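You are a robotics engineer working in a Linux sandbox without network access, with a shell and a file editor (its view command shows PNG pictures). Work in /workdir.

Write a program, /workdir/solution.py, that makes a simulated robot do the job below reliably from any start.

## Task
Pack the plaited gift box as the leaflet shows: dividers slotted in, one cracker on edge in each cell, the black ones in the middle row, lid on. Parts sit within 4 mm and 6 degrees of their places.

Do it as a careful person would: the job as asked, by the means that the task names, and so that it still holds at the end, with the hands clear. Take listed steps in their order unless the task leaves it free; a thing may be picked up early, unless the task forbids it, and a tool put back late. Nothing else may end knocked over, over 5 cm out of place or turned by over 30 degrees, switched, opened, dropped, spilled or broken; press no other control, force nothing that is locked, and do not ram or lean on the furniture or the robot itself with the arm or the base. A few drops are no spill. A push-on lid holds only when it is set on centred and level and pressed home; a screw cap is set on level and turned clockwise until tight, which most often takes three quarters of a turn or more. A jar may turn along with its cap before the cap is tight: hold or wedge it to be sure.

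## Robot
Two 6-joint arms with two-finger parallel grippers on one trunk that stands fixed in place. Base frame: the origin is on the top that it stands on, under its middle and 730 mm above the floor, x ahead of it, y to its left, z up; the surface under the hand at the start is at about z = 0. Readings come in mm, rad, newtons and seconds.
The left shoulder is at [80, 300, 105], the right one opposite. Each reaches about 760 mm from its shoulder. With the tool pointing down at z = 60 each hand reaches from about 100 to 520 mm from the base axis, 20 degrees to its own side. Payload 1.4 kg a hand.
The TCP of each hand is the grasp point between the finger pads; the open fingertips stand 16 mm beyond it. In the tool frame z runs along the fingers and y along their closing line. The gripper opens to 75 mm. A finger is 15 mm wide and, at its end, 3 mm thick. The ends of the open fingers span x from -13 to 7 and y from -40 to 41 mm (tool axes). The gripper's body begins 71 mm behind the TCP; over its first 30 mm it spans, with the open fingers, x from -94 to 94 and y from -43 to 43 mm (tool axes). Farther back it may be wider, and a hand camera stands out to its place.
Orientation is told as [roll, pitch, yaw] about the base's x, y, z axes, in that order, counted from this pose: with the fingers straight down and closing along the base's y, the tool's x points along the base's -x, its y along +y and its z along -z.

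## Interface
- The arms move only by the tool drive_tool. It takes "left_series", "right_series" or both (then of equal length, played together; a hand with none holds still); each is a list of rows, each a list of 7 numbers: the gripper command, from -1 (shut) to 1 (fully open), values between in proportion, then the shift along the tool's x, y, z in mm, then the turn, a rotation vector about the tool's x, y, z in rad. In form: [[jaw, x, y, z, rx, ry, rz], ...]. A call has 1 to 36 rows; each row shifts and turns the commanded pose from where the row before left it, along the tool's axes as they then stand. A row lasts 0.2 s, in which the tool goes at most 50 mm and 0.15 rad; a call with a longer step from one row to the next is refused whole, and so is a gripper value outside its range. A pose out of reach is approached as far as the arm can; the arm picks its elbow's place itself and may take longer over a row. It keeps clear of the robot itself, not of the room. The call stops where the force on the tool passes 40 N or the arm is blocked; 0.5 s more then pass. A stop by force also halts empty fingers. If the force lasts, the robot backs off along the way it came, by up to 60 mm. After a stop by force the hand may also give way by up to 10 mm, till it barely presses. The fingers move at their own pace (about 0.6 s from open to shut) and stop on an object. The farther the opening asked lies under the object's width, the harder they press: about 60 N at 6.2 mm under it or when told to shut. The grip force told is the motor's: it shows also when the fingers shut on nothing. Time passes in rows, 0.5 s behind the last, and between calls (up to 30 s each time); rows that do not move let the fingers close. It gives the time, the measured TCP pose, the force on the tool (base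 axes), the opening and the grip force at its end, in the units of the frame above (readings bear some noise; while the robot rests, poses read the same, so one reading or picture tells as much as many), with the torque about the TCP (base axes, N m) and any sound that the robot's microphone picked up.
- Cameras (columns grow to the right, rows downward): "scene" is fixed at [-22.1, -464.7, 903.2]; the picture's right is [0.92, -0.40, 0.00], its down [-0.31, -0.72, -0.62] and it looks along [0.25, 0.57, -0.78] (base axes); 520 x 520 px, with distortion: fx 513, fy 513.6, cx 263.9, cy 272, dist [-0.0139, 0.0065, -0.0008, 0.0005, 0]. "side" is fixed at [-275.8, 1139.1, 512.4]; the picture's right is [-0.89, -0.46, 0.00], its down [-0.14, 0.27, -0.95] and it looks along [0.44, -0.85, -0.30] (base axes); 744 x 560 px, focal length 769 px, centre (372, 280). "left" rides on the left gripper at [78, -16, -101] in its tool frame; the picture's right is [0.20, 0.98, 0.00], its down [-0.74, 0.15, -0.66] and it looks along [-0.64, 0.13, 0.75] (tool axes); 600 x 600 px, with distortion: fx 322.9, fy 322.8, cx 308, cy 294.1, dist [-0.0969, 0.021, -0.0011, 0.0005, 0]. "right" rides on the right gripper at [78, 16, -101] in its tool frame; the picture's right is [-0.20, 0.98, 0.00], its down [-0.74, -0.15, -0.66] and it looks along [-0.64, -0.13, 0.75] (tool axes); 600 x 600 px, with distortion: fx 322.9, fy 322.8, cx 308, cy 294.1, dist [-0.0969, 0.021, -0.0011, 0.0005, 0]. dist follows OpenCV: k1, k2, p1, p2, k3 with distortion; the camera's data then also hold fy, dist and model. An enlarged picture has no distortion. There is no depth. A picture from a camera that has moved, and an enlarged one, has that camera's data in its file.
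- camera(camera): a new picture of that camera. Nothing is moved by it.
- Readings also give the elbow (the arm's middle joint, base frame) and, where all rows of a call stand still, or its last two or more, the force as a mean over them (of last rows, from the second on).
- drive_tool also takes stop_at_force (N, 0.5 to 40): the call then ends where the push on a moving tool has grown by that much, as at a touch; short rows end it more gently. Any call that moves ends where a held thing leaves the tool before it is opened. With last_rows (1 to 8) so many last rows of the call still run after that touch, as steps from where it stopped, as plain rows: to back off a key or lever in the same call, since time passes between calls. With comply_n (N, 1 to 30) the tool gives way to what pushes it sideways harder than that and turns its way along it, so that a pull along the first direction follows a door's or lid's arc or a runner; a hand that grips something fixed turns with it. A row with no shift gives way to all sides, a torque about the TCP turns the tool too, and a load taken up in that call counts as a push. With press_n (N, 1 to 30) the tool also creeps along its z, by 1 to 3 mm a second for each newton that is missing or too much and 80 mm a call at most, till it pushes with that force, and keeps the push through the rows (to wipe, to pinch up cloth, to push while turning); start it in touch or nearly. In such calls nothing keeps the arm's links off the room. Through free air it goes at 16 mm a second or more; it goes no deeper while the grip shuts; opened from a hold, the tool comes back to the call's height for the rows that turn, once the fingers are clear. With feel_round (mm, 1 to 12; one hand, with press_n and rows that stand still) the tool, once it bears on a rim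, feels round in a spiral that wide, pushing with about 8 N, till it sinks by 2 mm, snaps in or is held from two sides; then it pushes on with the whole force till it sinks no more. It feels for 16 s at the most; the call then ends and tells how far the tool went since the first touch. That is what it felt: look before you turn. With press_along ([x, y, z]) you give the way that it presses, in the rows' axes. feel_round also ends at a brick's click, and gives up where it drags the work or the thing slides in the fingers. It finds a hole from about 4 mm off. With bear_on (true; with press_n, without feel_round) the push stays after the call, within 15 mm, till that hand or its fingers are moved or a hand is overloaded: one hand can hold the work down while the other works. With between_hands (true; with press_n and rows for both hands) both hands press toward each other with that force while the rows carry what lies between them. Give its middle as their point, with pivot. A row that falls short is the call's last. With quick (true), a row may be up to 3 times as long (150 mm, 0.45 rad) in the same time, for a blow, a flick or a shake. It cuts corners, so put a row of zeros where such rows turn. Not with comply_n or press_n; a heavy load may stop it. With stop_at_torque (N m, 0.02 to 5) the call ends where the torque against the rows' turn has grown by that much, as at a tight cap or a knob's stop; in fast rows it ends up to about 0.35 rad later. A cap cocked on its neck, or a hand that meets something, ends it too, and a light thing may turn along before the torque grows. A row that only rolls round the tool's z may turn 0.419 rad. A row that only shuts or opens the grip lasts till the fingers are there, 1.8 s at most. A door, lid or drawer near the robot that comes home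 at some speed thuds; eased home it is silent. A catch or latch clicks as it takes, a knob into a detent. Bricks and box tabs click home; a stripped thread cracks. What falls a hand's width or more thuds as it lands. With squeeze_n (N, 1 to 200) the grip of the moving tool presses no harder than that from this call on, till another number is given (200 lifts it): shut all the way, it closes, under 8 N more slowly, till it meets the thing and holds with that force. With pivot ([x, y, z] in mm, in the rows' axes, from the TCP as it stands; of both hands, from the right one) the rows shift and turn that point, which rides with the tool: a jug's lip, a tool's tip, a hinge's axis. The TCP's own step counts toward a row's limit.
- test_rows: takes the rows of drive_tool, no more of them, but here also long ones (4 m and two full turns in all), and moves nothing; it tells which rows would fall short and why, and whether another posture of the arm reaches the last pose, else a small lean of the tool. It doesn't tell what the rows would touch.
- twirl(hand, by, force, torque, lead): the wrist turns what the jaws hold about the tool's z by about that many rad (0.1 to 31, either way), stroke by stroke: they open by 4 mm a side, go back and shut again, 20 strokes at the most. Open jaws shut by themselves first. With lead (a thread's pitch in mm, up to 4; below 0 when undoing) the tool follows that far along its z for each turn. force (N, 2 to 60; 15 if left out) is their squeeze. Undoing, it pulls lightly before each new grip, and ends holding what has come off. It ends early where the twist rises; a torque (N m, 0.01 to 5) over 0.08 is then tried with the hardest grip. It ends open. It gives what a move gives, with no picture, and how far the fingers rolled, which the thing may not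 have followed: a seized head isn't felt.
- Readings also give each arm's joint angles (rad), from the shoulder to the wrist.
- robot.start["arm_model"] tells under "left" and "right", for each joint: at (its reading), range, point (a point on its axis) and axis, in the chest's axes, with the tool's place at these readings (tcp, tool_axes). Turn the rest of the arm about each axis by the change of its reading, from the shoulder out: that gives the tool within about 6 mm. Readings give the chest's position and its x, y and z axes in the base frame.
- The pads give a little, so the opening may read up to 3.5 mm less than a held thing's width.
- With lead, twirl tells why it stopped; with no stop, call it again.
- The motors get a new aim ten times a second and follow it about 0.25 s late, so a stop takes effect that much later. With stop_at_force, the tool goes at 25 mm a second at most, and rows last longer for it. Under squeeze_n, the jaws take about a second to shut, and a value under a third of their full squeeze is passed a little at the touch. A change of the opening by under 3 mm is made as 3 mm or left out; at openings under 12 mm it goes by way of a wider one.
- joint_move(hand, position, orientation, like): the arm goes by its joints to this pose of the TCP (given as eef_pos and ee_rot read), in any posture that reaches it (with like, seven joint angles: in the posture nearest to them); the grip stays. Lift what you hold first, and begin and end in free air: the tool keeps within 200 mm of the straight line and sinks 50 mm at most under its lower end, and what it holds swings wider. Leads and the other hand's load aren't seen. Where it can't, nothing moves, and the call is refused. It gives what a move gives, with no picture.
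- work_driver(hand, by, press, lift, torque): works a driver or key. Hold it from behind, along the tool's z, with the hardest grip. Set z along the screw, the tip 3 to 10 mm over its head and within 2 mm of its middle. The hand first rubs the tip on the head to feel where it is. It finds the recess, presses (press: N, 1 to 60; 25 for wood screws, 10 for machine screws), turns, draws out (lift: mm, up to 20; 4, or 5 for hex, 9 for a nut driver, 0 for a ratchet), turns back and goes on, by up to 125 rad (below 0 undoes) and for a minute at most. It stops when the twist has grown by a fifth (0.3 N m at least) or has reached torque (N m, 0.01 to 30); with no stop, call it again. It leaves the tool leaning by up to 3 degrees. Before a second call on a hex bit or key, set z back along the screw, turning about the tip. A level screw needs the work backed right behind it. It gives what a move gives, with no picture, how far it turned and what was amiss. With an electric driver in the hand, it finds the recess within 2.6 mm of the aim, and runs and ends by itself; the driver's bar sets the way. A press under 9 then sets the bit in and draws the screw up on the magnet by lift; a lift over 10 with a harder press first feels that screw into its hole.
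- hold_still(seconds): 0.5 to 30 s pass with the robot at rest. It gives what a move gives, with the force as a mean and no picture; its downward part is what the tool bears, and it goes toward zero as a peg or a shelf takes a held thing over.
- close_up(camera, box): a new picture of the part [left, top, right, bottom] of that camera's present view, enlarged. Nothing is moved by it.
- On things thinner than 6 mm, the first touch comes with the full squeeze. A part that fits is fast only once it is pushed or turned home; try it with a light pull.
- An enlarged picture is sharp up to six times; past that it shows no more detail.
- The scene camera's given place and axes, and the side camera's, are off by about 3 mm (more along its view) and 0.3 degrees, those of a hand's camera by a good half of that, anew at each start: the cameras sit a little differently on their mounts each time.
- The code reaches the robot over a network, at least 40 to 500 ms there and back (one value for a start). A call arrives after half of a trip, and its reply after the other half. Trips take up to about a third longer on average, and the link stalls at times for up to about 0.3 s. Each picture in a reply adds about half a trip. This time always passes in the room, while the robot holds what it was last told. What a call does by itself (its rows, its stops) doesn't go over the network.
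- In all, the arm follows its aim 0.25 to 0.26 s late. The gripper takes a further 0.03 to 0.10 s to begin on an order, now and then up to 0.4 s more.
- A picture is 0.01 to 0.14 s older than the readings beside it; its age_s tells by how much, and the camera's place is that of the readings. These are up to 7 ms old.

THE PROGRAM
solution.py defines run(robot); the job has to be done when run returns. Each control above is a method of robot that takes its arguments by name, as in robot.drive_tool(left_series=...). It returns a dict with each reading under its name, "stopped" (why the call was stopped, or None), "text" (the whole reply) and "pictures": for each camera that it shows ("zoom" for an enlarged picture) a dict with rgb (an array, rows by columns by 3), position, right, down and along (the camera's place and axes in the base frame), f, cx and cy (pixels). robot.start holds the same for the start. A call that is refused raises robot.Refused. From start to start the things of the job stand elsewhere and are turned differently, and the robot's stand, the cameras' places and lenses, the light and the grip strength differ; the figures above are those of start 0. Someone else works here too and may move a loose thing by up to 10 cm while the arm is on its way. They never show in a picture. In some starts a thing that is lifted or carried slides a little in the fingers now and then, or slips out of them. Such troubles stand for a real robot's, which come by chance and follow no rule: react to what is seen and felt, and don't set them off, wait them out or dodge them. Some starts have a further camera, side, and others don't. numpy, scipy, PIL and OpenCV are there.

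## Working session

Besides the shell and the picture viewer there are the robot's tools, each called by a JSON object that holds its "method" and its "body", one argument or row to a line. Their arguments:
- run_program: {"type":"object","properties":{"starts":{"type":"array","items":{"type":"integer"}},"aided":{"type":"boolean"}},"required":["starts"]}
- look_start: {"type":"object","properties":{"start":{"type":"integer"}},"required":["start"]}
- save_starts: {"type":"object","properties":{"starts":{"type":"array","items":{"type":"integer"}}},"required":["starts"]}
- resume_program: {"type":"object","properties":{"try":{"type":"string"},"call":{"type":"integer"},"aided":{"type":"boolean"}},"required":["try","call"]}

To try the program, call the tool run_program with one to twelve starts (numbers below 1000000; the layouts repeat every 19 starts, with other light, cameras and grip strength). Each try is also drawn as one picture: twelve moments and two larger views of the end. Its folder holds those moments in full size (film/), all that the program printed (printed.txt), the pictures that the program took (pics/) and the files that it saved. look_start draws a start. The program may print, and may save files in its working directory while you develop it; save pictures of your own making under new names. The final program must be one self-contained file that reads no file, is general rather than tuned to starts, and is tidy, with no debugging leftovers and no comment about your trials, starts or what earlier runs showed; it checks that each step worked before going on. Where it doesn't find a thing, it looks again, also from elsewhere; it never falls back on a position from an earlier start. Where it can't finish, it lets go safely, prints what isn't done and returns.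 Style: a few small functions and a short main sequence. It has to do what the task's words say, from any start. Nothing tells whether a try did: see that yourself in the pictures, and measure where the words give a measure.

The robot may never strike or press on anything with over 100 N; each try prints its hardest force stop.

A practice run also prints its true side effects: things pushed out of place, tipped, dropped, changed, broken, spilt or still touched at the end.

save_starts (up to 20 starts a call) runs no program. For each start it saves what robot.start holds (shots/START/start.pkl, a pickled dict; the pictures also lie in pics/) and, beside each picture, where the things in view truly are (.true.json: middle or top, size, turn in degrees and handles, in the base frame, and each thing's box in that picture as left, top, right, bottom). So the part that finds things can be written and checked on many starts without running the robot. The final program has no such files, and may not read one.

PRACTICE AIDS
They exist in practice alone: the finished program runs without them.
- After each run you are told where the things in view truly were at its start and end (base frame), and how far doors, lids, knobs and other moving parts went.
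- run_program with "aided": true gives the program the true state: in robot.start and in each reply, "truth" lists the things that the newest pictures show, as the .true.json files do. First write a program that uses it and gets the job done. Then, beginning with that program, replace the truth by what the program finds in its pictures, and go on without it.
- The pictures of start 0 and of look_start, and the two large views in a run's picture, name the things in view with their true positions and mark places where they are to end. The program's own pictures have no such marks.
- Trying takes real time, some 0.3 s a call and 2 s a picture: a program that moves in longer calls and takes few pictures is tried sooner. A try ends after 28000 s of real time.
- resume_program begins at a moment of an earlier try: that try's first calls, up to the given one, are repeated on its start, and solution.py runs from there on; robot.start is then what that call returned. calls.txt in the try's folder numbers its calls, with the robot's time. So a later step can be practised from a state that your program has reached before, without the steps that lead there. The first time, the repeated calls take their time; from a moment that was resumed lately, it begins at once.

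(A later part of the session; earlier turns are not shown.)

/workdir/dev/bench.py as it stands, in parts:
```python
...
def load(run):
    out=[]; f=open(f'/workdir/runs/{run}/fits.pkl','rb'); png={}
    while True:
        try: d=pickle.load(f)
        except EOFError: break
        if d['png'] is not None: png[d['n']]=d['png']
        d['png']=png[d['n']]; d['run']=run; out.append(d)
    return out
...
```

{"method": "run_program", "body": {
  "starts": [300,301,302,303,304,305,306,307,308,309,310,311],
  "aided": false
}}

```text
start 300: the program ran to its end; ended at 1258 s after 805 calls; force stops 0; side effects: none; picture: runs/066_start300/film.png
truly, at the start (base frame, mm): plaited lid middle [456.0, -377.0, 36.0], turned 81.0 degrees; long cream divider middle [450.0, -138.0, 27.0], turned -92.0 degrees; long cream divider middle [488.0, -139.0, 27.0], turned -92.0 degrees; short brown divider middle [412.0, -137.0, 27.0], turned -92.0 degrees; black fried cracker middle [239.0, -180.0, 38.0], turned -63.0 degrees; yellow fried cracker middle [289.0, -154.0, 38.0], turned -63.0 degrees; pink fried cracker middle [339.0, -128.0, 38.0], turned -63.0 degrees; pink fried cracker middle [138.0, -570.0, 38.0], turned -119.0 degrees; black fried cracker middle [188.0, -597.0, 38.0], turned -119.0 degrees; yellow fried cracker middle [237.0, -624.0, 38.0], turned -119.0 degrees; blue gear bridge middle [405.0, 311.0, 19.0], turned -90.0 degrees; spinner base middle [295.0, 311.0, 77.0], turned -90.0 degrees; green axle cap middle [480.0, 240.0, 9.0], turned -90.0 degrees; plaited gift box middle [290.0, -380.0, 32.0], turned -90.0 degrees; small yellow gear middle [485.0, 170.0, 12.0], turned -90.0 degrees; slotted block middle [450.0, -138.0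, 9.0], turned -92.0 degrees
truly, at the end (base frame, mm): plaited lid middle [292.0, -382.0, 78.0], turned 90.0 degrees; long cream divider middle [308.0, -380.0, 32.0], turned 90.0 degrees; long cream divider middle [273.0, -380.0, 32.0], turned 90.0 degrees; short brown divider middle [290.0, -379.0, 32.0], turned -180.0 degrees; black fried cracker middle [290.0, -340.0, 44.0], turned -90.0 degrees; yellow fried cracker middle [325.0, -341.0, 44.0], turned -90.0 degrees; pink fried cracker middle [255.0, -340.0, 44.0], turned -90.0 degrees; pink fried cracker middle [256.0, -422.0, 44.0], turned -90.0 degrees; black fried cracker middle [291.0, -420.0, 44.0], turned -90.0 degrees; yellow fried cracker middle [326.0, -421.0, 44.0], turned -89.0 degrees

start 301: the program ran to its end; ended at 1260 s after 996 calls; force stops 0; side effects: none; picture: runs/066_start301/film.png
truly, at the start (base frame, mm): plaited lid middle [420.0, -230.0, 36.0], turned -90.0 degrees; long cream divider middle [385.0, 186.0, 27.0], turned -93.0 degrees; long cream divider middle [423.0, 184.0, 27.0], turned -93.0 degrees; short brown divider middle [347.0, 188.0, 27.0], turned -93.0 degrees; black fried cracker middle [172.0, 220.0, 38.0], turned -112.0 degrees; yellow fried cracker middle [224.0, 199.0, 38.0], turned -112.0 degrees; pink fried cracker middle [276.0, 178.0, 38.0], turned -112.0 degrees; pink fried cracker middle [206.0, -266.0, 38.0], turned -70.0 degrees; black fried cracker middle [258.0, -247.0, 38.0], turned -70.0 degrees; yellow fried cracker middle [311.0, -227.0, 38.0], turned -70.0 degrees; clear lid middle [395.0, 390.0, 13.0], turned -90.0 degrees; slotted block middle [385.0, 186.0, 9.0], turned -93.0 degrees; cooling stand middle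 [258.0, -247.0, 17.0], turned -70.0 degrees; orange crank wheel middle [258.0, 345.0, 23.0], turned -90.0 degrees; white gear middle [270.0, 440.0, 6.0], turned -90.0 degrees; cooling stand middle [224.0, 199.0, 17.0], turned -112.0 degrees
truly, at the end (base frame, mm): plaited lid middle [242.0, -30.0, 78.0], turned -90.0 degrees; long cream divider middle [258.0, -29.0, 32.0], turned -90.0 degrees; long cream divider middle [224.0, -29.0, 32.0], turned -90.0 degrees; short brown divider middle [240.0, -29.0, 32.0], turned 0.0 degrees; black fried cracker middle [242.0, 12.0, 44.0], turned -90.0 degrees; yellow fried cracker middle [276.0, 9.0, 44.0], turned -90.0 degrees; pink fried cracker middle [207.0, 11.0, 44.0], turned -90.0 degrees; pink fried cracker middle [206.0, -68.0, 44.0], turned 90.0 degrees; black fried cracker middle [240.0, -70.0, 44.0], turned 90.0 degrees; yellow fried cracker middle [276.0, -69.0, 44.0], turned 90.0 degrees

start 302: the program ran to its end; ended at 1239 s after 814 calls; force stops 0; side effects: none; picture: runs/066_start302/film.png
truly, at the start (base frame, mm): plaited lid middle [441.0, -96.0, 36.0], turned -96.0 degrees; long cream divider middle [449.0, 204.0, 27.0], turned -99.0 degrees; long cream divider middle [486.0, 199.0, 27.0], turned -99.0 degrees; short brown divider middle [411.0, 210.0, 27.0], turned -99.0 degrees; black fried cracker middle [180.0, 247.0, 38.0], turned -93.0 degrees; yellow fried cracker middle [236.0, 244.0, 38.0], turned -93.0 degrees; pink fried cracker middle [292.0, 241.0, 38.0], turned -93.0 degrees; pink fried cracker middle [173.0, -175.0, 38.0], turned -93.0 degrees; black fried cracker middle [228.0, -178.0, 38.0], turned -93.0 degrees; yellow fried cracker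 middle [284.0, -181.0, 38.0], turned -93.0 degrees; slotted block middle [449.0, 204.0, 9.0], turned -99.0 degrees; orange crank wheel middle [308.0, 395.0, 23.0], turned -90.0 degrees; clear lid middle [445.0, 440.0, 13.0], turned -90.0 degrees; cooling stand middle [236.0, 244.0, 17.0], turned -93.0 degrees; brass bush middle [235.0, 420.0, 5.0], turned -90.0 degrees; cooling stand middle [228.0, -178.0, 17.0], turned -93.0 degrees
truly, at the end (base frame, mm): plaited lid middle [292.0, 18.0, 78.0], turned -90.0 degrees; long cream divider middle [309.0, 19.0, 32.0], turned -90.0 degrees; long cream divider middle [273.0, 19.0, 32.0], turned -90.0 degrees; short brown divider middle [291.0, 19.0, 32.0], turned 0.0 degrees; black fried cracker middle [291.0, 57.0, 44.0], turned -90.0 degrees; yellow fried cracker middle [325.0, 60.0, 44.0], turned -90.0 degrees; pink fried cracker middle [256.0, 60.0, 44.0], turned -90.0 degrees; pink fried cracker middle [258.0, -20.0, 44.0], turned -90.0 degrees; black fried cracker middle [291.0, -21.0, 44.0], turned -90.0 degrees; yellow fried cracker middle [326.0, -21.0, 44.0], turned -90.0 degrees

start 303: the program ran to its end; ended at 1174 s after 840 calls; force stops 0; side effects: none; picture: runs/066_start303/film.png
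truly, at the start (base frame, mm): plaited lid middle [420.0, -230.0, 36.0], turned -90.0 degrees; long cream divider middle [405.0, 144.0, 27.0], turned -96.0 degrees; long cream divider middle [443.0, 140.0, 27.0], turned -96.0 degrees; short brown divider middle [367.0, 148.0, 27.0], turned -96.0 degrees; black fried cracker middle [184.0, 181.0, 38.0], turned -66.0 degrees; yellow fried cracker middle [235.0, 204.0, 38.0], turned -66.0 degrees; pink fried cracker middle [286.0, 226.0, 38.0], turned -66.0 degrees; pink fried cracker middle [211.0, -221.0, 38.0], turned -84.0 degrees; black fried cracker middle [266.0, -215.0, 38.0], turned -84.0 degrees; yellow fried cracker middle [322.0, -210.0, 38.0], turned -84.0 degrees; clear lid middle [395.0, 390.0, 13.0], turned -90.0 degrees; orange crank wheel middle [258.0, 345.0, 23.0], turned -90.0 degrees; slotted block middle [405.0, 144.0, 9.0], turned -96.0 degrees; cooling stand middle [266.0, -215.0, 17.0], turned -84.0 degrees; cooling stand middle [235.0, 204.0, 17.0], turned -66.0 degrees; white gear middle [270.0, 440.0, 6.0], turned -90.0 degrees
truly, at the end (base frame, mm): plaited lid middle [241.0, -31.0, 78.0], turned -90.0 degrees; long cream divider middle [259.0, -31.0, 32.0], turned -90.0 degrees; long cream divider middle [224.0, -32.0, 32.0], turned -90.0 degrees; short brown divider middle [242.0, -32.0, 32.0], turned 0.0 degrees; black fried cracker middle [241.0, 9.0, 43.0], turned -90.0 degrees; yellow fried cracker middle [276.0, 9.0, 43.0], turned -90.0 degrees; pink fried cracker middle [205.0, -72.0, 43.0], turned -90.0 degrees; pink fried cracker middle [206.0, 9.0, 43.0], turned -90.0 degrees; black fried cracker middle [241.0, -71.0, 43.0], turned -90.0 degrees; yellow fried cracker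 middle [277.0, -71.0, 43.0], turned -90.0 degrees

start 304: the program ran to its end; ended at 1057 s after 816 calls; force stops 0; side effects: none; picture: runs/066_start304/film.png
truly, at the start (base frame, mm): plaited lid middle [433.0, -148.0, 36.0], turned -78.0 degrees; long cream divider middle [449.0, 294.0, 27.0], turned -95.0 degrees; long cream divider middle [487.0, 290.0, 27.0], turned -95.0 degrees; short brown divider middle [411.0, 297.0, 27.0], turned -95.0 degrees; black fried cracker middle [149.0, 237.0, 38.0], turned -73.0 degrees; yellow fried cracker middle [202.0, 254.0, 38.0], turned -73.0 degrees; pink fried cracker middle [255.0, 271.0, 38.0], turned -73.0 degrees; pink fried cracker middle [134.0, -159.0, 38.0], turned -60.0 degrees; black fried cracker middle [183.0, -131.0, 38.0], turned -60.0 degrees; yellow fried cracker middle [231.0, -102.0, 38.0], turned -60.0 degrees; slotted block middle [449.0, 294.0, 9.0], turned -95.0 degrees; orange crank wheel middle [308.0, 445.0, 23.0], turned -90.0 degrees; cooling stand middle [202.0, 254.0, 17.0], turned -73.0 degrees; clear lid middle [445.0, 490.0, 13.0], turned -90.0 degrees; plaited gift box middle [290.0, 70.0, 32.0], turned -90.0 degrees; white gear middle [320.0, 540.0, 6.0], turned -90.0 degrees
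truly, at the end (base frame, mm): plaited lid middle [291.0, 68.0, 78.0], turned -90.0 degrees; long cream divider middle [307.0, 68.0, 32.0], turned 90.0 degrees; long cream divider middle [273.0, 68.0, 32.0], turned 90.0 degrees; short brown divider middle [291.0, 68.0, 32.0], turned 180.0 degrees; black fried cracker middle [291.0, 108.0, 44.0], turned -90.0 degrees; yellow fried cracker middle [325.0, 109.0, 43.0], turned -90.0 degrees; pink fried cracker middle [255.0, 110.0, 44.0], turned -90.0 degrees; pink fried cracker middle [257.0, 27.0, 44.0], turned -90.0 degrees; black fried cracker middle [291.0, 29.0, 44.0], turned -90.0 degrees; yellow fried cracker middle [326.0, 30.0, 43.0], turned -90.0 degrees

start 305: the program ran to its end; ended at 1203 s after 838 calls; force stops 0; side effects: none; picture: runs/066_start305/film.png
truly, at the start (base frame, mm): plaited lid middle [448.0, -90.0, 36.0], turned -80.0 degrees; long cream divider middle [439.0, 143.0, 27.0], turned -94.0 degrees; long cream divider middle [477.0, 141.0, 27.0], turned -94.0 degrees; short brown divider middle [401.0, 145.0, 27.0], turned -94.0 degrees; black fried cracker middle [176.0, 124.0, 38.0], turned -53.0 degrees; yellow fried cracker middle [221.0, 158.0, 38.0], turned -53.0 degrees; pink fried cracker middle [266.0, 191.0, 38.0], turned -53.0 degrees; pink fried cracker middle [190.0, -185.0, 38.0], turned -116.0 degrees; black fried cracker middle [240.0, -210.0, 38.0], turned -116.0 degrees; yellow fried cracker middle [290.0, -235.0, 38.0], turned -116.0 degrees; orange crank wheel middle [308.0, 345.0, 23.0], turned -90.0 degrees; clear lid middle [445.0, 390.0, 13.0], turned -90.0 degrees; slotted block middle [439.0, 143.0, 9.0], turned -94.0 degrees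; white gear middle [320.0, 440.0, 6.0], turned -90.0 degrees; cooling stand middle [240.0, -210.0, 17.0], turned -116.0 degrees; brass bush middle [235.0, 370.0, 5.0], turned -90.0 degrees
truly, at the end (base frame, mm): plaited lid middle [290.0, -32.0, 78.0], turned -90.0 degrees; long cream divider middle [307.0, -31.0, 32.0], turned -90.0 degrees; long cream divider middle [272.0, -31.0, 32.0], turned -90.0 degrees; short brown divider middle [289.0, -31.0, 32.0], turned 0.0 degrees; black fried cracker middle [291.0, 11.0, 44.0], turned -90.0 degrees; yellow fried cracker middle [324.0, 10.0, 44.0], turned -90.0 degrees; pink fried cracker middle [254.0, 10.0, 44.0], turned -90.0 degrees; pink fried cracker middle [254.0, -70.0, 44.0], turned -90.0 degrees; black fried cracker middle [289.0, -71.0, 44.0], turned -90.0 degrees; yellow fried cracker middle [324.0, -71.0, 44.0], turned -90.0 degrees

start 306: the program ran to its end; ended at 1104 s after 885 calls; force stops 0; side effects: none; picture: runs/066_start306/film.png
truly, at the start (base frame, mm): plaited lid middle [457.0, -212.0, 36.0], turned -92.0 degrees; long cream divider middle [461.0, 15.0, 27.0], turned -84.0 degrees; long cream divider middle [499.0, 19.0, 27.0], turned -84.0 degrees; short brown divider middle [423.0, 11.0, 27.0], turned -84.0 degrees; black fried cracker middle [239.0, 162.0, 38.0], turned -104.0 degrees; yellow fried cracker middle [293.0, 148.0, 38.0], turned -104.0 degrees; pink fried cracker middle [348.0, 135.0, 38.0], turned -104.0 degrees; pink fried cracker middle [225.0, -293.0, 38.0], turned -71.0 degrees; black fried cracker middle [278.0, -276.0, 38.0], turned -71.0 degrees; yellow fried cracker middle [332.0, -258.0, 38.0], turned -71.0 degrees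; clear lid middle [445.0, 340.0, 13.0], turned -90.0 degrees; orange crank wheel middle [308.0, 295.0, 23.0], turned -90.0 degrees; white gear middle [320.0, 390.0, 6.0], turned -90.0 degrees; cooling stand middle [278.0, -276.0, 17.0], turned -71.0 degrees; brass bush middle [235.0, 320.0, 5.0], turned -90.0 degrees; cooling stand middle [293.0, 148.0, 17.0], turned -104.0 degrees
truly, at the end (base frame, mm): plaited lid middle [291.0, -81.0, 78.0], turned -90.0 degrees; long cream divider middle [309.0, -81.0, 32.0], turned -90.0 degrees; long cream divider middle [273.0, -80.0, 32.0], turned -90.0 degrees; short brown divider middle [291.0, -80.0, 32.0], turned 0.0 degrees; yellow fried cracker middle [325.0, -39.0, 44.0], turned -90.0 degrees; pink fried cracker middle [255.0, -41.0, 44.0], turned -90.0 degrees; pink fried cracker middle [254.0, -122.0, 44.0], turned 90.0 degrees; black fried cracker middle [290.0, -122.0, 44.0], turned 90.0 degrees; yellow fried cracker middle [324.0, -123.0, 43.0], turned 90.0 degrees

start 307: the program ran to its end; ended at 1337 s after 942 calls; force stops 0; side effects: none; picture: runs/066_start307/film.png
truly, at the start (base frame, mm): plaited lid middle [450.0, -299.0, 36.0], turned 100.0 degrees; long cream divider middle [464.0, 75.0, 27.0], turned -98.0 degrees; long cream divider middle [501.0, 70.0, 27.0], turned -98.0 degrees; short brown divider middle [426.0, 80.0, 27.0], turned -98.0 degrees; black fried cracker middle [134.0, 79.0, 38.0], turned -60.0 degrees; yellow fried cracker middle [183.0, 106.0, 38.0], turned -60.0 degrees; pink fried cracker middle [231.0, 134.0, 38.0], turned -60.0 degrees; pink fried cracker middle [198.0, -308.0, 38.0], turned -110.0 degrees; black fried cracker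 middle [251.0, -327.0, 38.0], turned -110.0 degrees; yellow fried cracker middle [304.0, -346.0, 38.0], turned -110.0 degrees; clear lid middle [445.0, 340.0, 13.0], turned -90.0 degrees; orange crank wheel middle [308.0, 295.0, 23.0], turned -90.0 degrees; white gear middle [320.0, 390.0, 6.0], turned -90.0 degrees; cooling stand middle [251.0, -327.0, 17.0], turned -110.0 degrees; brass bush middle [235.0, 320.0, 5.0], turned -90.0 degrees; red rubber pad middle [245.0, 395.0, 5.0], turned -90.0 degrees
truly, at the end (base frame, mm): plaited lid middle [292.0, -81.0, 78.0], turned -90.0 degrees; long cream divider middle [309.0, -80.0, 32.0], turned -90.0 degrees; long cream divider middle [274.0, -80.0, 32.0], turned -90.0 degrees; short brown divider middle [292.0, -80.0, 32.0], turned 0.0 degrees; black fried cracker middle [291.0, -42.0, 44.0], turned -90.0 degrees; yellow fried cracker middle [325.0, -39.0, 44.0], turned -90.0 degrees; pink fried cracker middle [255.0, -42.0, 44.0], turned -90.0 degrees; pink fried cracker middle [256.0, -120.0, 44.0], turned -90.0 degrees; black fried cracker middle [290.0, -119.0, 44.0], turned -90.0 degrees; yellow fried cracker middle [326.0, -122.0, 44.0], turned 90.0 degrees

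start 308: the program ran to its end; ended at 1348 s after 816 calls; force stops 0; side effects: none; picture: runs/066_start308/film.png
truly, at the start (base frame, mm): plaited lid middle [468.0, -190.0, 36.0], turned -91.0 degrees; long cream divider middle [449.0, 171.0, 27.0], turned -76.0 degrees; long cream divider middle [486.0, 180.0, 27.0], turned -76.0 degrees; short brown divider middle [412.0, 162.0, 27.0], turned -76.0 degrees; black fried cracker middle [146.0, 217.0, 38.0], turned -103.0 degrees; yellow fried cracker middle [201.0, 205.0, 38.0], turned -103.0 degrees; pink fried cracker middle [256.0, 192.0, 38.0], turned -103.0 degrees; pink fried cracker middle [249.0, -229.0, 38.0], turned -71.0 degrees; black fried cracker middle [302.0, -211.0, 38.0], turned -71.0 degrees; yellow fried cracker middle [355.0, -193.0, 38.0], turned -71.0 degrees; cooling stand middle [302.0, -211.0, 17.0], turned -71.0 degrees; orange crank wheel middle [308.0, 395.0, 23.0], turned -90.0 degrees; slotted block middle [449.0, 171.0, 9.0], turned -76.0 degrees; clear lid middle [445.0, 440.0, 13.0], turned -90.0 degrees; brass bush middle [235.0, 420.0, 5.0], turned -90.0 degrees; white gear middle [320.0, 490.0, 6.0], turned -90.0 degrees
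truly, at the end (base frame, mm): plaited lid middle [292.0, 18.0, 78.0], turned -90.0 degrees; long cream divider middle [308.0, 20.0, 32.0], turned -90.0 degrees; long cream divider middle [273.0, 19.0, 32.0], turned -90.0 degrees; short brown divider middle [291.0, 19.0, 32.0], turned 1.0 degrees; black fried cracker middle [290.0, 59.0, 44.0], turned -89.0 degrees; yellow fried cracker middle [325.0, 59.0, 44.0], turned -89.0 degrees; pink fried cracker middle [255.0, -21.0, 44.0], turned -90.0 degrees; black fried cracker middle [290.0, -21.0, 44.0], turned 90.0 degrees; yellow fried cracker middle [326.0, -21.0, 44.0], turned 91.0 degrees

start 309: the program ran to its end; ended at 1411 s after 884 calls; force stops 0; side effects: none; picture: runs/066_start309/film.png
truly, at the start (base frame, mm): plaited lid middle [436.0, -359.0, 36.0], turned -91.0 degrees; long cream divider middle [463.0, 155.0, 27.0], turned -96.0 degrees; long cream divider middle [501.0, 151.0, 27.0], turned -96.0 degrees; short brown divider middle [425.0, 159.0, 27.0], turned -96.0 degrees; black fried cracker middle [162.0, 143.0, 38.0], turned -115.0 degrees; yellow fried cracker middle [212.0, 119.0, 38.0], turned -115.0 degrees; pink fried cracker middle [263.0, 95.0, 38.0], turned -115.0 degrees; pink fried cracker middle [199.0, -292.0, 38.0], turned -95.0 degrees; black fried cracker middle [255.0, -297.0, 38.0], turned -95.0 degrees; yellow fried cracker middle [311.0, -302.0, 38.0], turned -95.0 degrees; clear lid middle [445.0, 340.0, 13.0], turned -90.0 degrees; orange crank wheel middle [308.0, 295.0, 23.0], turned -90.0 degrees; white gear middle [320.0, 390.0, 6.0], turned -90.0 degrees; cooling stand middle [255.0, -297.0, 17.0], turned -95.0 degrees;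 slotted block middle [463.0, 155.0, 9.0], turned -96.0 degrees; brass bush middle [235.0, 320.0, 5.0], turned -90.0 degrees
truly, at the end (base frame, mm): plaited lid middle [290.0, -80.0, 78.0], turned 90.0 degrees; long cream divider middle [307.0, -81.0, 32.0], turned -90.0 degrees; long cream divider middle [272.0, -81.0, 32.0], turned -90.0 degrees; short brown divider middle [290.0, -81.0, 32.0], turned 0.0 degrees; black fried cracker middle [290.0, -41.0, 44.0], turned -90.0 degrees; yellow fried cracker middle [326.0, -43.0, 44.0], turned -90.0 degrees; pink fried cracker middle [255.0, -42.0, 44.0], turned -91.0 degrees; pink fried cracker middle [255.0, -122.0, 44.0], turned -90.0 degrees; black fried cracker middle [288.0, -122.0, 44.0], turned 90.0 degrees; yellow fried cracker middle [326.0, -122.0, 44.0], turned -90.0 degrees

start 310: the program ran to its end; ended at 1029 s after 832 calls; force stops 0; side effects: none; picture: runs/066_start310/film.png
truly, at the start (base frame, mm): plaited lid middle [431.0, -603.0, 36.0], turned -64.0 degrees; long cream divider middle [453.0, -160.0, 27.0], turned -121.0 degrees; long cream divider middle [486.0, -179.0, 27.0], turned -121.0 degrees; short brown divider middle [421.0, -140.0, 27.0], turned -121.0 degrees; black fried cracker middle [166.0, -141.0, 38.0], turned -97.0 degrees; yellow fried cracker middle [222.0, -148.0, 38.0], turned -97.0 degrees; pink fried cracker middle [277.0, -155.0, 38.0], turned -97.0 degrees; pink fried cracker middle [165.0, -576.0, 38.0], turned -121.0 degrees; black fried cracker middle [213.0, -605.0, 38.0], turned -121.0 degrees; yellow fried cracker middle [261.0, -633.0, 38.0], turned -121.0 degrees; blue gear bridge middle [405.0, 311.0, 19.0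], turned -90.0 degrees; spinner base middle [295.0, 311.0, 77.0], turned -90.0 degrees; green axle cap middle [480.0, 240.0, 9.0], turned -90.0 degrees; plaited gift box middle [290.0, -380.0, 32.0], turned -90.0 degrees; small yellow gear middle [485.0, 170.0, 12.0], turned -90.0 degrees; slotted block middle [453.0, -160.0, 9.0], turned -121.0 degrees
truly, at the end (base frame, mm): plaited lid middle [291.0, -381.0, 78.0], turned -90.0 degrees; long cream divider middle [309.0, -381.0, 32.0], turned 90.0 degrees; long cream divider middle [274.0, -381.0, 32.0], turned 90.0 degrees; short brown divider middle [291.0, -380.0, 32.0], turned 180.0 degrees; black fried cracker middle [290.0, -341.0, 44.0], turned 90.0 degrees; yellow fried cracker middle [327.0, -341.0, 44.0], turned 90.0 degrees; pink fried cracker middle [257.0, -342.0, 44.0], turned 90.0 degrees; pink fried cracker middle [256.0, -423.0, 44.0], turned -90.0 degrees; black fried cracker middle [290.0, -421.0, 44.0], turned -90.0 degrees; yellow fried cracker middle [326.0, -420.0, 44.0], turned -90.0 degrees

start 311: the program ran to its end; ended at 1121 s after 807 calls; force stops 0; side effects: none; picture: runs/066_start311/film.png
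truly, at the start (base frame, mm): plaited lid middle [461.0, -299.0, 36.0], turned -87.0 degrees; long cream divider middle [441.0, 134.0, 27.0], turned -79.0 degrees; long cream divider middle [478.0, 141.0, 27.0], turned -79.0 degrees; short brown divider middle [404.0, 127.0, 27.0], turned -79.0 degrees; black fried cracker middle [182.0, 162.0, 38.0], turned -96.0 degrees; yellow fried cracker middle [237.0, 156.0, 38.0], turned -96.0 degrees; pink fried cracker middle [293.0, 150.0, 38.0], turned -96.0 degrees; pink fried cracker middle [233.0, -325.0, 38.0], turned -57.0 degrees; black fried cracker middle [280.0, -294.0, 38.0], turned -57.0 degrees; yellow fried cracker middle [327.0, -263.0, 38.0], turned -57.0 degrees; clear lid middle [445.0, 340.0, 13.0], turned -90.0 degrees; orange crank wheel middle [308.0, 295.0, 23.0], turned -90.0 degrees; cooling stand middle [280.0, -294.0, 17.0], turned -57.0 degrees; white gear middle [320.0, 390.0, 6.0], turned -90.0 degrees; brass bush middle [235.0, 320.0, 5.0], turned -90.0 degrees; slotted block middle [441.0, 134.0, 9.0], turned -79.0 degrees
truly, at the end (base frame, mm): plaited lid middle [292.0, -82.0, 78.0], turned 90.0 degrees; long cream divider middle [308.0, -81.0, 32.0], turned -90.0 degrees; long cream divider middle [273.0, -81.0, 32.0], turned -90.0 degrees; short brown divider middle [291.0, -82.0, 32.0], turned 0.0 degrees; black fried cracker middle [290.0, -40.0, 44.0], turned -90.0 degrees; yellow fried cracker middle [325.0, -41.0, 44.0], turned -90.0 degrees; pink fried cracker middle [256.0, -120.0, 44.0], turned 90.0 degrees; black fried cracker middle [290.0, -120.0, 44.0], turned 90.0 degrees; yellow fried cracker middle [326.0, -119.0, 44.0], turned 90.0 degrees
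```

```bash
cd /workdir; for s in 300 301 302 303 304 305 306 307 308 309 310 311; do echo "== $s: $(cat runs/066_start$s/printed.txt | head -3)"; done; ls runs/066_start306 runs/066_start306/film; ls runs/066_start306/pics | tail -8; tail -3 runs/066_start306/calls.txt
```

```text
== 300: 
== 301: 
== 302: 
== 303: 
== 304: 
== 305: 
== 306: 
== 307: 
== 308: 
== 309: 
== 310: 
== 311: 
runs/066_start306:
calls.txt
film
film.png
pics
printed.txt
solution.py

runs/066_start306/film:
00_0s.png
01_79s.png
02_103s.png
03_146s.png
04_200s.png
05_250s.png
06_348s.png
07_448s.png
08_626s.png
09_871s.png
10_967s.png
11_1104s.png
925_zoom.json
925_zoom.png
927_zoom.json
927_zoom.png
929_zoom.json
929_zoom.png
933_zoom.json
933_zoom.png
883 1090.7 s drive_tool
884 1098.5 s drive_tool
885 1103.9 s drive_tool
```

View /workdir/runs/066_start306/film.png

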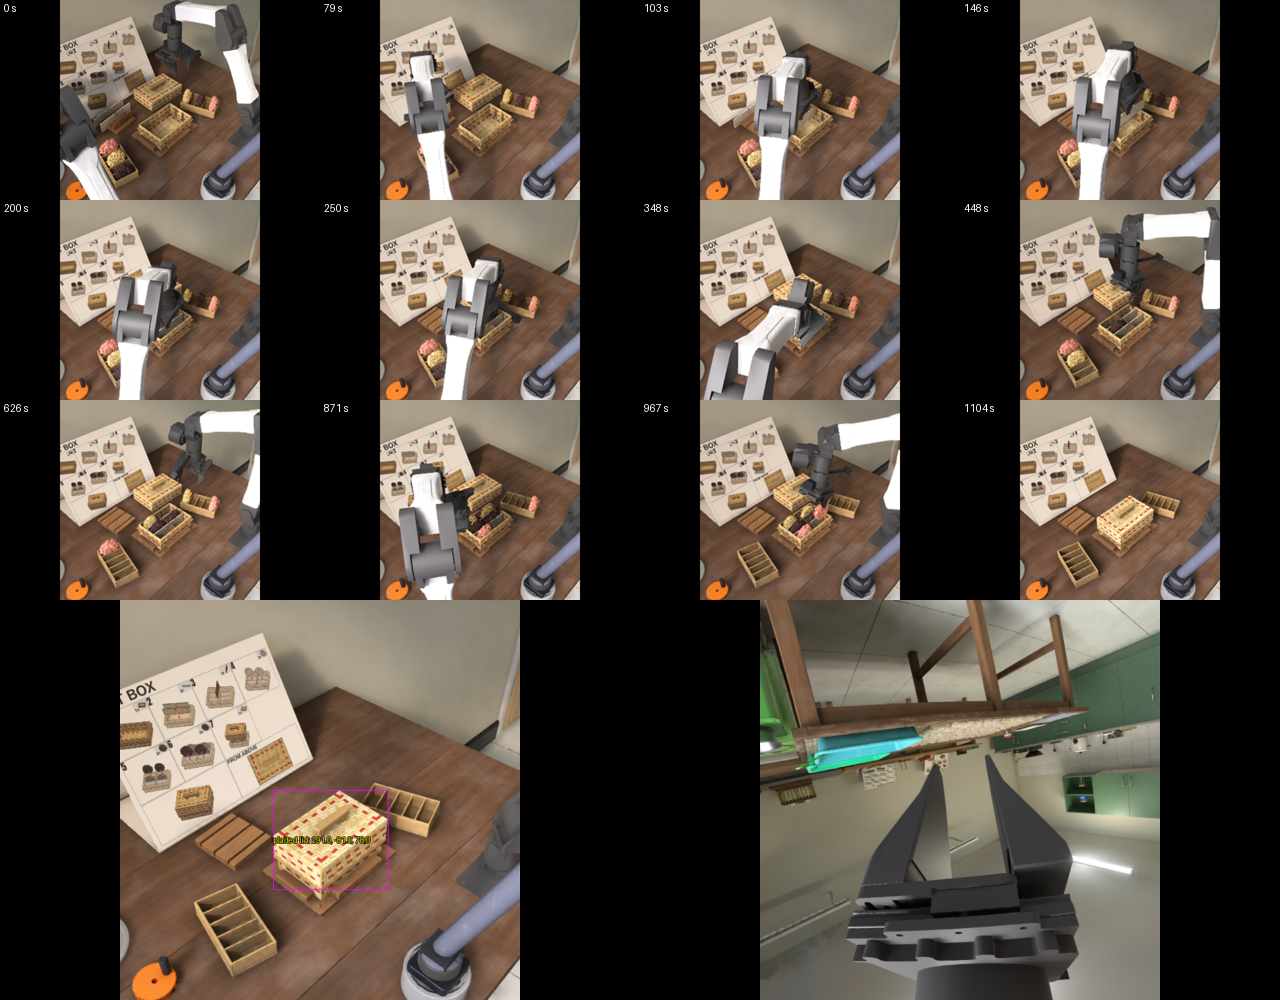

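```bash
cd /workdir; cat dev/mont.py; for s in 306 308 311; do ls runs/066_start$s/pics/*.png | wc -l; python3 - <<E
import glob,json
fs=sorted(glob.glob('/workdir/runs/066_start$s/pics/*.json'))
for f in fs[-75::1]:
    j=json.load(open(f))
    print(f.split('/')[-1][:4], [round(x) for x in j['position']], round(j['f']), end=' | ')
print()
E
done 2>&1 | cut -c1-3000
```

```text
import sys,cv2,numpy as np
d=sys.argv[1]; cols=int(sys.argv[2]); sz=int(sys.argv[3]); names=sys.argv[4:]
ims=[]
for n in names:
    im=cv2.imread(f'{d}/{n}' + ('' if n.endswith(('.png','.jpg')) else '.png'))
    if im is None: im=np.zeros((sz,sz,3),np.uint8)
    s=sz/max(im.shape[:2]); im=cv2.resize(im,None,fx=s,fy=s,interpolation=cv2.INTER_AREA); o=np.zeros((sz,sz,3),np.uint8); o[:im.shape[0],:im.shape[1]]=im[:sz,:sz]
    cv2.putText(o,n.split('/')[-1],(4,16),0,.5,(0,255,0),1); ims.append(o)
while len(ims)%cols: ims.append(np.zeros_like(ims[0]))
cv2.imwrite('/workdir/pics/a.png',np.vstack([np.hstack(ims[i:i+cols]) for i in range(0,len(ims),cols)]))
341
740_ [234, 51, 208] 467 | 742_ [233, 51, 206] 465 | 744_ [234, 50, 202] 458 | 746_ [233, 49, 198] 458 | 748_ [233, 49, 189] 444 | 750_ [232, 49, 182] 434 | 752_ [232, 49, 175] 426 | 754_ [233, 49, 171] 422 | 756_ [233, 50, 167] 417 | 758_ [233, 49, 162] 412 | 763_ [259, -58, 297] 286 | 764_ [259, -58, 297] 529 | 767_ [156, 143, 162] 286 | 768_ [156, 143, 162] 635 | 772_ [360, 131, 176] 286 | 773_ [360, 131, 176] 477 | 779_ [201, -190, 184] 286 | 780_ [201, -190, 184] 452 | 782_ [205, -191, 185] 451 | 784_ [206, -190, 182] 445 | 786_ [206, -190, 173] 443 | 789_ [206, -190, 167] 440 | 791_ [205, -191, 158] 438 | 793_ [206, -192, 153] 437 | 825_ [237, -224, 252] 286 | 826_ [237, -224, 252] 522 | 828_ [244, -218, 234] 511 | 830_ [241, -218, 225] 496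 | 832_ [239, -221, 219] 489 | 835_ [238, -220, 216] 485 | 837_ [238, -219, 210] 477 | 839_ [239, -219, 207] 473 | 841_ [237, -217, 201] 464 | 843_ [238, -218, 200] 461 | 845_ [239, -219, 193] 453 | 847_ [239, -220, 188] 445 | 849_ [239, -219, 182] 441 | 851_ [238, -219, 174] 430 | 853_ [239, -219, 169] 421 | 855_ [239, -219, 163] 413 | 857_ [237, -219, 162] 414 | 862_ [246, -133, 293] 286 | 863_ [246, -133, 293] 492 | 866_ [43, -120, 174] 286 | 867_ [43, -120, 173] 500 | 870_ [259, -323, 164] 286 | 871_ [259, -323, 164] 461 | 875_ [438, -313, 199] 286 | 876_ [438, -313, 199] 440 | 878_ [435, -309, 190] 414 | 880_ [435, -307, 189] 403 | 882_ [434, -308, 181] 390 | 884_ [435, -307, 177] 371 | 886_ [433, -307, 166] 349 | 888_ [435, -307, 161] 335 | 890_ [435, -307, 160] 335 | 896_ [66, 204, 190] 286 | 897_ [66, 204, 190] 769 | 899_ [66, 205, 189] 850 | 901_ [66, 205, 189] 842 | 903_ [66, 205, 189] 842 | 905_ [66, 205, 189] 846 | 907_ [66, 205, 189] 854 | 909_ [66, 205, 189] 854 | 911_ [66, 205, 189] 858 | 913_ [66, 205, 189] 862 | 915_ [66, 205, 189] 858 | 917_ [66, 205, 189] 866 | 919_ [66, 205, 189] 866 | 921_ [66, 205, 189] 870 | 923_ [66, 205, 189] 878 | 925_ [66, 205, 189] 878 | 927_ [66, 205, 189] 878 | 929_ [66, 205, 189] 882 | 933_ [66, 205, 189] 775 | 
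303
676_ [244, 163, 209] 468 | 678_ [245, 162, 207] 468 | 680_ [246, 162, 202] 461 | 682_ [245, 162, 196] 449 | 684_ [245, 162, 192] 444 | 686_ [245, 161, 183] 436 | 688_ [244, 162, 177] 431 | 690_ [244, 161, 174] 426 | 692_ [244, 161, 166] 418 | 694_ [244, 161, 163] 418 | 700_ [261, 75, 291] 286 | 701_ [261, 75, 291] 476 | 704_ [49, 73, 175] 286 | 705_ [49, 73, 175] 494 | 708_ [265, 271, 173] 286 | 709_ [265, 271, 173] 538 | 716_ [259, -338, 194] 286 | 717_ [259, -338, 194] 524 | 719_ [258, -334, 188] 505 | 721_ [259, -334, 180] 492 | 723_ [260, -334, 174] 485 | 725_ [260, -333, 167] 472 | 727_ [260, -334, 160] 460 | 729_ [258, -334, 152] 448 | 731_ [259, -334, 152] 449 | 764_ [230, -127, 243] 286 | 765_ [230, -127, 243] 511 | 767_ [236, -122, 232] 506 | 769_ [237, -124, 222] 482 | 771_ [238, -125, 218] 479 | 773_ [237, -124, 214] 476 | 775_ [236, -123, 207] 470 | 777_ [236, -123, 205] 465 | 779_ [235, -123, 202] 460 | 781_ [235, -124, 196] 453 | 783_ [235, -124, 194] 450 | 785_ [236, -125, 186] 440 | 787_ [236, -124, 182] 436 | 789_ [238, -123, 172] 425 | 791_ [238, -125, 165] 426 | 793_ [237, -124, 162] 421 | 795_ [237, -123, 160] 417 | 800_ [263, -42, 289] 286 | 801_ [263, -42, 289] 488 | 804_ [74, -138, 169] 286 | 806_ [74, -138, 169] 563 | 809_ [257, -237, 155] 286 | 810_ [257, -237, 155] 531 | 813_ [450, -315, 170] 286 | 814_ [450, -315, 170] 349 | 816_ [444, -316, 157] 337 | 818_ [442, -315, 155] 337 | 820_ [443, -314, 152] 331 | 822_ [444, -314, 140] 312 | 824_ [444, -314, 134] 298 | 826_ [444, -314, 126] 288 | 832_ [132, 328, 189] 286 | 833_ [132, 328, 189] 739 | 835_ [132, 327, 188] 794 | 837_ [132, 327, 188] 801 | 839_ [132, 327, 188] 812 | 842_ [132, 327, 188] 818 | 844_ [132, 327, 188] 822 | 846_ [132, 327, 188] 825 | 848_ [132, 327, 188] 825 | 850_ [132, 327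, 188] 828 | 852_ [132, 327, 188] 832 | 854_ [132, 327, 188] 834 | 856_ [132, 327, 188] 836 | 858_ [132, 327, 188] 844 | 860_ [132, 327, 188] 847 | 862_ [132, 327, 188] 855 | 864_ [132, 327, 188] 855 | 866_ [132, 327, 188] 852 | 869_ [132, 327, 188] 746 | 
301
659_ [241, 66, 210] 471 | 661_ [241, 65, 209] 472 | 663_ [241, 64, 200] 461 | 665_ [241, 64, 197] 460 | 667_ [241, 64, 194] 458 | 669_ [240, 64, 185] 452 | 671_ [240, 64, 179] 447 | 673_ [240, 64, 174] 443 | 675_ [240, 64, 168] 442 | 677_ [240, 64, 162] 437 | 679_ [239, 63, 160] 432 | 685_ [275, -51, 291] 286 | 686_ [275, -51, 291] 498 | 689_ [157, 146, 172] 286 | 690_ [157, 146, 172] 610 | 693_ [366, 139, 156] 286 | 694_ [366, 139, 156] 486 | 701_ [188, -228, 187] 286 | 702_ [188, -228, 187] 471 | 704_ [189, -228, 181] 452 | 706_ [191, -227, 175] 443 | 708_ [190, -226, 169] 446 | 710_ [191, -226, 162] 442 | 712_ [189, -226, 155] 443 | 714_ [190, -226, 149] 439 | 748_ [236, -215, 250] 286 | 749_ [236, -215, 250] 510 | 751_ [242, -212, 233] 506 | 753_ [244, -215, 225] 492 | 755_ [243, -215, 220] 490 | 757_ [238, -214, 214] 482 | 759_ [239, -213, 212] 480 | 761_ [241, -214, 208] 472 | 763_ [241, -214, 202] 466 | 765_ [241, -214, 198] 462 | 767_ [239, -213, 193] 452 | 769_ [240, -212, 188] 443 | 771_ [241, -213, 181] 437 | 773_ [240, -213, 172] 428 | 775_ [240, -213, 170] 426 | 777_ [239, -213, 163] 422 | 779_ [240, -212, 160] 418 | 784_ [262, -129, 295] 286 | 785_ [262, -129, 295] 487 | 789_ [44, -122, 172] 286 | 790_ [44, -122, 172] 503 | 793_ [259, -321, 166] 286 | 794_ [259, -321, 166] 483 | 798_ [470, -196, 199] 286 | 799_ [470, -196, 199] 459 | 801_ [472, -194, 186] 418 | 803_ [471, -190, 180] 411 | 805_ [471, -190, 175] 399 | 807_ [472, -191, 167] 376 | 809_ [471, -193, 158] 353 | 811_ [472, -193, 154] 348 | 818_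 [66, 220, 196] 286 | 819_ [66, 220, 196] 770 | 821_ [66, 220, 195] 852 | 823_ [66, 220, 195] 836 | 825_ [66, 220, 195] 844 | 827_ [66, 220, 195] 848 | 829_ [66, 220, 195] 855 | 831_ [66, 220, 195] 855 | 833_ [66, 220, 195] 863 | 835_ [66, 220, 195] 863 | 837_ [66, 220, 195] 863 | 839_ [66, 220, 195] 871 | 841_ [66, 220, 195] 871 | 843_ [66, 220, 195] 875 | 845_ [66, 220, 195] 880 | 847_ [66, 220, 195] 884 | 849_ [66, 220, 195] 888 | 851_ [66, 220, 195] 887 | 854_ [66, 220, 195] 783 | 
```

```bash
cd /workdir; python3 dev/mont.py runs 3 500 066_start306/pics/863_zoom.png 066_start308/pics/801_zoom.png 066_start311/pics/785_zoom.png
```

```text
(no output)
```

View /workdir/pics/a.png

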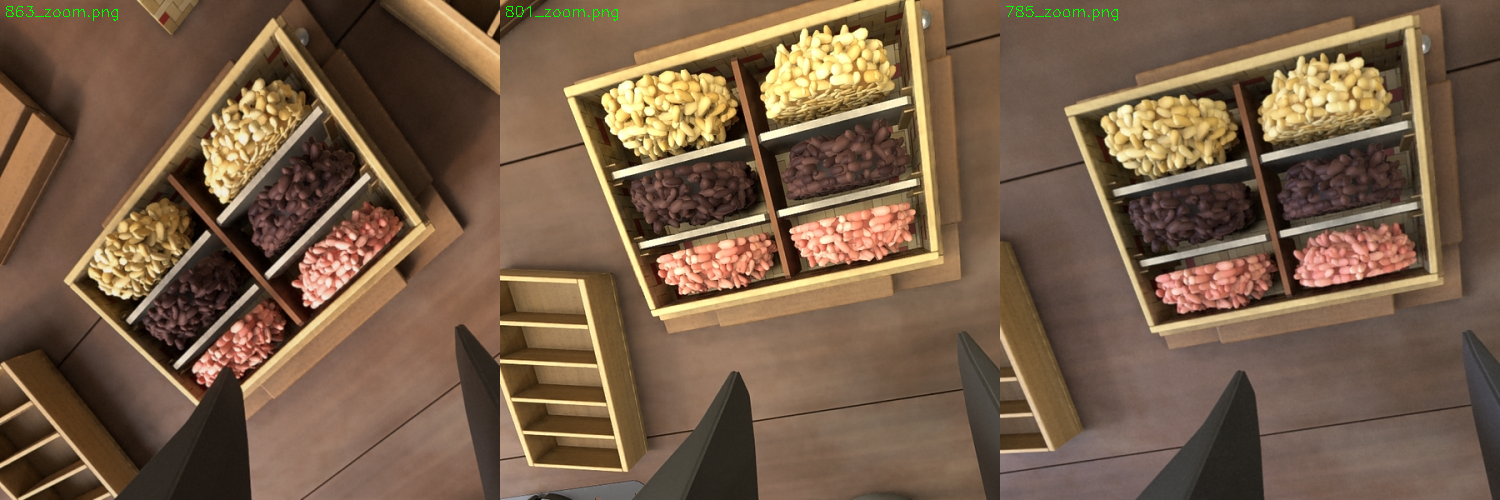

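```bash
cd /workdir; cut -d' ' -f4- runs/066_start301/calls.txt | sort | uniq -c | sort -rn | head; for s in 300 301 302 303 304 305 306 307 308 309 310 311; do python3 - <<E
import glob,json
fs=sorted(glob.glob('/workdir/runs/066_start$s/pics/*.json'),key=lambda f:int(f.split('/')[-1].split('_')[0]))
js=[json.load(open(f)) for f in fs]
fixed=[f.split('/')[-1][:4] for f,j in zip(fs,js) if j['position'][2]>480]
whole=sum(round(j['f']) in range(270,300) for j in js)
calls=[l.split()[3] for l in open('/workdir/runs/066_start$s/calls.txt') if len(l.split())>3]
print($s,len(fs),'whole',whole,'fixed',len(fixed),'hold',calls.count('hold_still'),'drives',calls.count('drive_tool'))
E
done; cat dev/dbg.py | head -120
```

```text
    621 drive_tool
    375 close_up
300 302 whole 58 fixed 6 hold 0 drives 507
301 379 whole 99 fixed 6 hold 0 drives 621
302 302 whole 62 fixed 6 hold 0 drives 516
303 316 whole 57 fixed 6 hold 0 drives 528
304 304 whole 77 fixed 6 hold 0 drives 516
305 316 whole 48 fixed 5 hold 0 drives 526
306 341 whole 69 fixed 5 hold 0 drives 548
307 362 whole 79 fixed 10 hold 0 drives 584
308 303 whole 63 fixed 5 hold 0 drives 517
309 322 whole 78 fixed 5 hold 1 drives 565
310 317 whole 60 fixed 5 hold 0 drives 519
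311 301 whole 68 fixed 6 hold 0 drives 510


# ---- development hooks
import pickle as _pk, time as _tm
np.set_printoptions(precision=1,suppress=True,linewidth=200)
_N=[0]; _ROBOT=[None]
def note(*a,reply=None):
    if reply is not None: a[0].reply=reply; return
    with open('log.txt','a') as f: print(*a,file=f)
def perr(a,b):
    D=inv(b)@a; return np.r_[D[:3,3],np.degrees(turn_of(D))]
_scan=scan
def scan(view,group,*a,**k):
    fit.quiet=True; r=_scan(view,group,*a,**k); fit.quiet=False
    note('  scan',view.n,group[0].name,[(round(s,2),*g[0].pose[:2,3].round().tolist(),round(np.degrees(yaw_of(g[0].pose)))) for s,g in sorted([(float(s),g) for s,g in r],key=lambda p:-p[0])[:3]]); cv2.imwrite('v%03d.jpg'%view.n,view.draw,[1,85]); return r
_vinit=View.__init__
def _v2(self,p):
    _vinit(self,p); self.rgb=p['rgb']; _N[0]+=1; self.n=_N[0]; self.draw=p['rgb'][:,:,::-1].copy(); self.k=0
View.__init__=_v2
def _names():
    d={id(v):k for k,v in globals().items() if isinstance(v,Shape)}; d.update({id(v):'C'+k for k,v in CRACKER.items()}); return d
_fit=fit
def fit(view,group,others,pivot,spread,*a,**k):
    M,sc=_fit(view,group,others,pivot,spread,*a,**k)
    if getattr(fit,'quiet',False): return M,sc
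    if group[0].name=='fingers' and len(group)==1: note('   fing %03d sc %.2f'%(view.n,sc),M[:3,3]); return M,sc
    D=inv(pivot)@M@pivot; moved=[Thing(t.name,t.shape,M@t.pose) for t in group]
    pts=visible_edges(view,moved,others)[1]
    note('   fit %03d %-14s sc %.2f n %d d'%(view.n,group[0].name[:14],sc,len(pts)),D[:3,3],np.degrees(turn_of(D)))
    if view.k==0:
        e=cv2.morphologyEx(view.clear,cv2.MORPH_GRADIENT,np.ones((2,2),np.uint8))>0; view.draw[e]=(0,0,255)
    for u in pts: cv2.circle(view.draw,(int(u[0]*16),int(u[1]*16)),12,[(255,255,0),(0,255,0),(255,0,255)][view.k%3],-1,cv2.LINE_AA,4)
    view.k+=1; cv2.imwrite('v%03d.jpg'%view.n,view.draw,[1,85]); nm=_names()
    pk=lambda L:[(t.name,nm.get(id(t.shape)),t.pose) for t in L]
    _pk.dump(dict(n=view.n,pose=view.pose,lens=view.lens,clear=np.packbits(view.clear),group=pk(group),others=pk(others),pivot=pivot,spread=spread,a=a,k=k,M=M,sc=sc,png=cv2.imencode('.png',view.rgb)[1] if view.k==1 else None),open('fits.pkl','ab'))
    return M,sc
_drive=Arm.drive
def _d2(self,rows,**o):
    try: return _drive(self,rows,**o)
    finally: r=self.reply; s=self.side; note('  %s t%.0f n%d'%(s[0],r['clock'],len(rows)),'sum',np.sum(rows,0)[:3],'at',self.pose()[:3,3],'F',r[s+'_wrist_force'],'op',r[s+'_opening'],r[s+'_grasp_force'],(r['stopped'] or '')[:110],[v for k,v in r.items() if 'sound' in k or 'hear' in k] or '')
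Arm.drive=_d2
def truth(robot):
    return robot.camera(camera='scene').get('truth')
def scene_shot(robot,name,P,half=130,cam='scene'):
    p=robot.start['pictures'][cam] if cam in robot.start['pictures'] else None
    x=(np.array(P)-p['position'])@np.c_[p['right'],p['down'],p['along']]; u=x[:2]/x[2]*p['f']+[p['cx'],p['cy']]; r=half/x[2]*p['f']
    q=robot.close_up(camera=cam,box=[int(np.clip(v,0,520)) for v in (u[0]-r,u[1]-r,u[0]+r,u[1]+r)]); cv2.imwrite(name+'.png',q['pictures']['zoom']['rgb'][:,:,::-1]); return q
_SEEN=[]; _BOX=[None]
_LAST=[[]]
def _tlog(r):
    _LAST[0]=r.get('truth') or []
    T=[t for t in (r.get('truth') or []) if any(w in t['name'] for w in ('divider','cracker','plaited','cooling','slotted'))]
    for t in T:
        if t['name']=='plaited gift box' and _BOX[0] is None: _BOX[0]=np.array(t['centre'])*(1,1,0)
    out=[]
    for t in T:
        key=(t['name'],tuple(t['centre']),t['yaw'],t['tilt'])
        if key in _SEEN: continue
        old=[k for k in _SEEN if k[0]==key[0] and norm(np.subtract(k[1],key[1]))<30]
        for k in old: _SEEN.remove(k)
        _SEEN.append(key); c=np.array(t['centre'])-(_BOX[0] if _BOX[0] is not None else 0)
        out.append('%s(%d,%d,%d)y%d t%d'%(t['name'].split()[0 if 'plaited' not in t['name'] else -1],*c,t['yaw'],t['tilt']))
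    out=[o for o in out if int(o.split(',')[2].split(')')[0])<46 or o.startswith('lid')]
    if out: note('      T',' '.join(out))
class Spy:
    def __init__(s,robot): s.r=robot; s.start=robot.start; s.Refused=robot.Refused; _tlog(robot.start)
    def __getattr__(s,k):
        f=getattr(s.r,k)
        def g(**a):
            r=f(**a)
            if r.get('pictures'): _tlog(r)
            if k=='drive_tool' and 'out of reach' in r['text']: note('   TEXT',r['text'].split('as the arm can:')[1].split('\n')[0][:110])
            return r
        return g

def compare(part,box):
    """truth minus estimate, in the part's axes, relative to the box"""
    word={'lid':'plaited lid','long':'long c','short':'short b'}.get(part.name,part.name+' fried')
    B=[k for k in _SEEN if k[0]=='plaited gift box']
    if not B: return ''
    c=mapped(part.pose,(part.shape.corners.max(0)+part.shape.corners.min(0))/2); off=(np.array(B[-1][1])-box.pose[:3,3])*(1,1,0)
    T=[t for t in _LAST[0] if t['name'].startswith(word)]
    if not T: return ''
    t=min(T,key=lambda t:norm(t['centre']-off-c)); d=(t['centre']-off-c)@part.pose[:3,:3]
    return 'true-est %s y%d t%d'%(d,(t['yaw']+45)%90-45,t['tilt']) if norm(d)<40 else ''

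def tell(*a):
    t=' '.join(str(x) if not isinstance(x,Slipped) else 'slip@%d,%d,%d'%tuple(x.args[0]) for x in a); print(t,end='; '); return 'TROUBLE '+t
def found(part,finds,clues,F):
    for v,c in clues:
        im=v.rgb[:,:,::-1].copy(); c=cv2.resize(c[...,0],im.shape[1::-1]); im[c>0]=im[c>0]//2+np.uint8((120,60,0))
        cv2.polylines(im,[cv2.convexHull(v.pixels(part.corners()).clip(-9e3,9e3).astype(np.int32))],True,(0,255,0),1); cv2.imwrite('h%03d.jpg'%v.n,im,[1,85])
    _pk.dump(dict(name=part.name,views=[pack_view(v) for v,_ in clues],others=pack_things(F.rest([part])),part=pack_things([part])[0],truth=true_of(part.name),seen=list(_SEEN),box=F.box.pose,finds=[(p,s,h.name,b) for p,s,h,b in finds]),open('finds.pkl','ab'))
    return 'FOUND %s h%s in %s at %s z-row %s %s | '%(part.name,[v.n for v,_ in clues],part.holder.name,part.middle()-F.box.pose[:3,3],(part.pose[2,:3]*100).round(),compare(part,F.box))+' '.join('%s%.2f'%(h.name[:2],s) for _,s,h,_ in finds)

# forced drops (practice only)
_DROP=[None]
_drive3=Arm.drive
def _d3(self,rows,**o):
    if self.hold is not None and _DROP[0] is not None and np.any(rows):
        k=_DROP[0]
        if k<min(len(rows),34):
            _DROP[0]=None
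            R=[[self.jaw if i<k else min(1,(self.opening+8)/37.5-1),*map(float,r)] for i,r in enumerate(rows[:k+2])]
            self.read(self.robot.drive_tool(**{self.side+'_series':R})); self.hold=None; note('FORCED DROP',self.pose()[:3,3]); raise Slipped(self.pose()[:3,3])
        _DROP[0]=max(0,k-len(rows))
    return _drive3(self,rows,**o)
Arm.drive=_d3
def pack_view(v): return dict(pose=v.pose,lens=v.lens,clear=np.packbits(v.clear),png=cv2.imencode('.png',v.rgb)[1],n=v.n)
def pack_things(L): nm=_names(); return [(t.name,nm.get(id(t.shape)),t.pose) for t in L]
def true_of(name):
    word={'lid':'plaited lid','long':'long c','short':'short b'}.get(name,name+' fried')
    return [t for t in _LAST[0] if t['name'].startswith(word)]

def gauged(v,part,F):
    _pk.dump(dict(name=part.name,view=pack_view(v),others=pack_things(F.rest([part])),part=pack_things([part])[0],truth=true_of(part.name),seen=list(_SEEN),box=F.box.pose),open('gauges.pkl','ab'))
    return 'GAUGE0 %d %s'%(v.n,compare(part,F.box))
```

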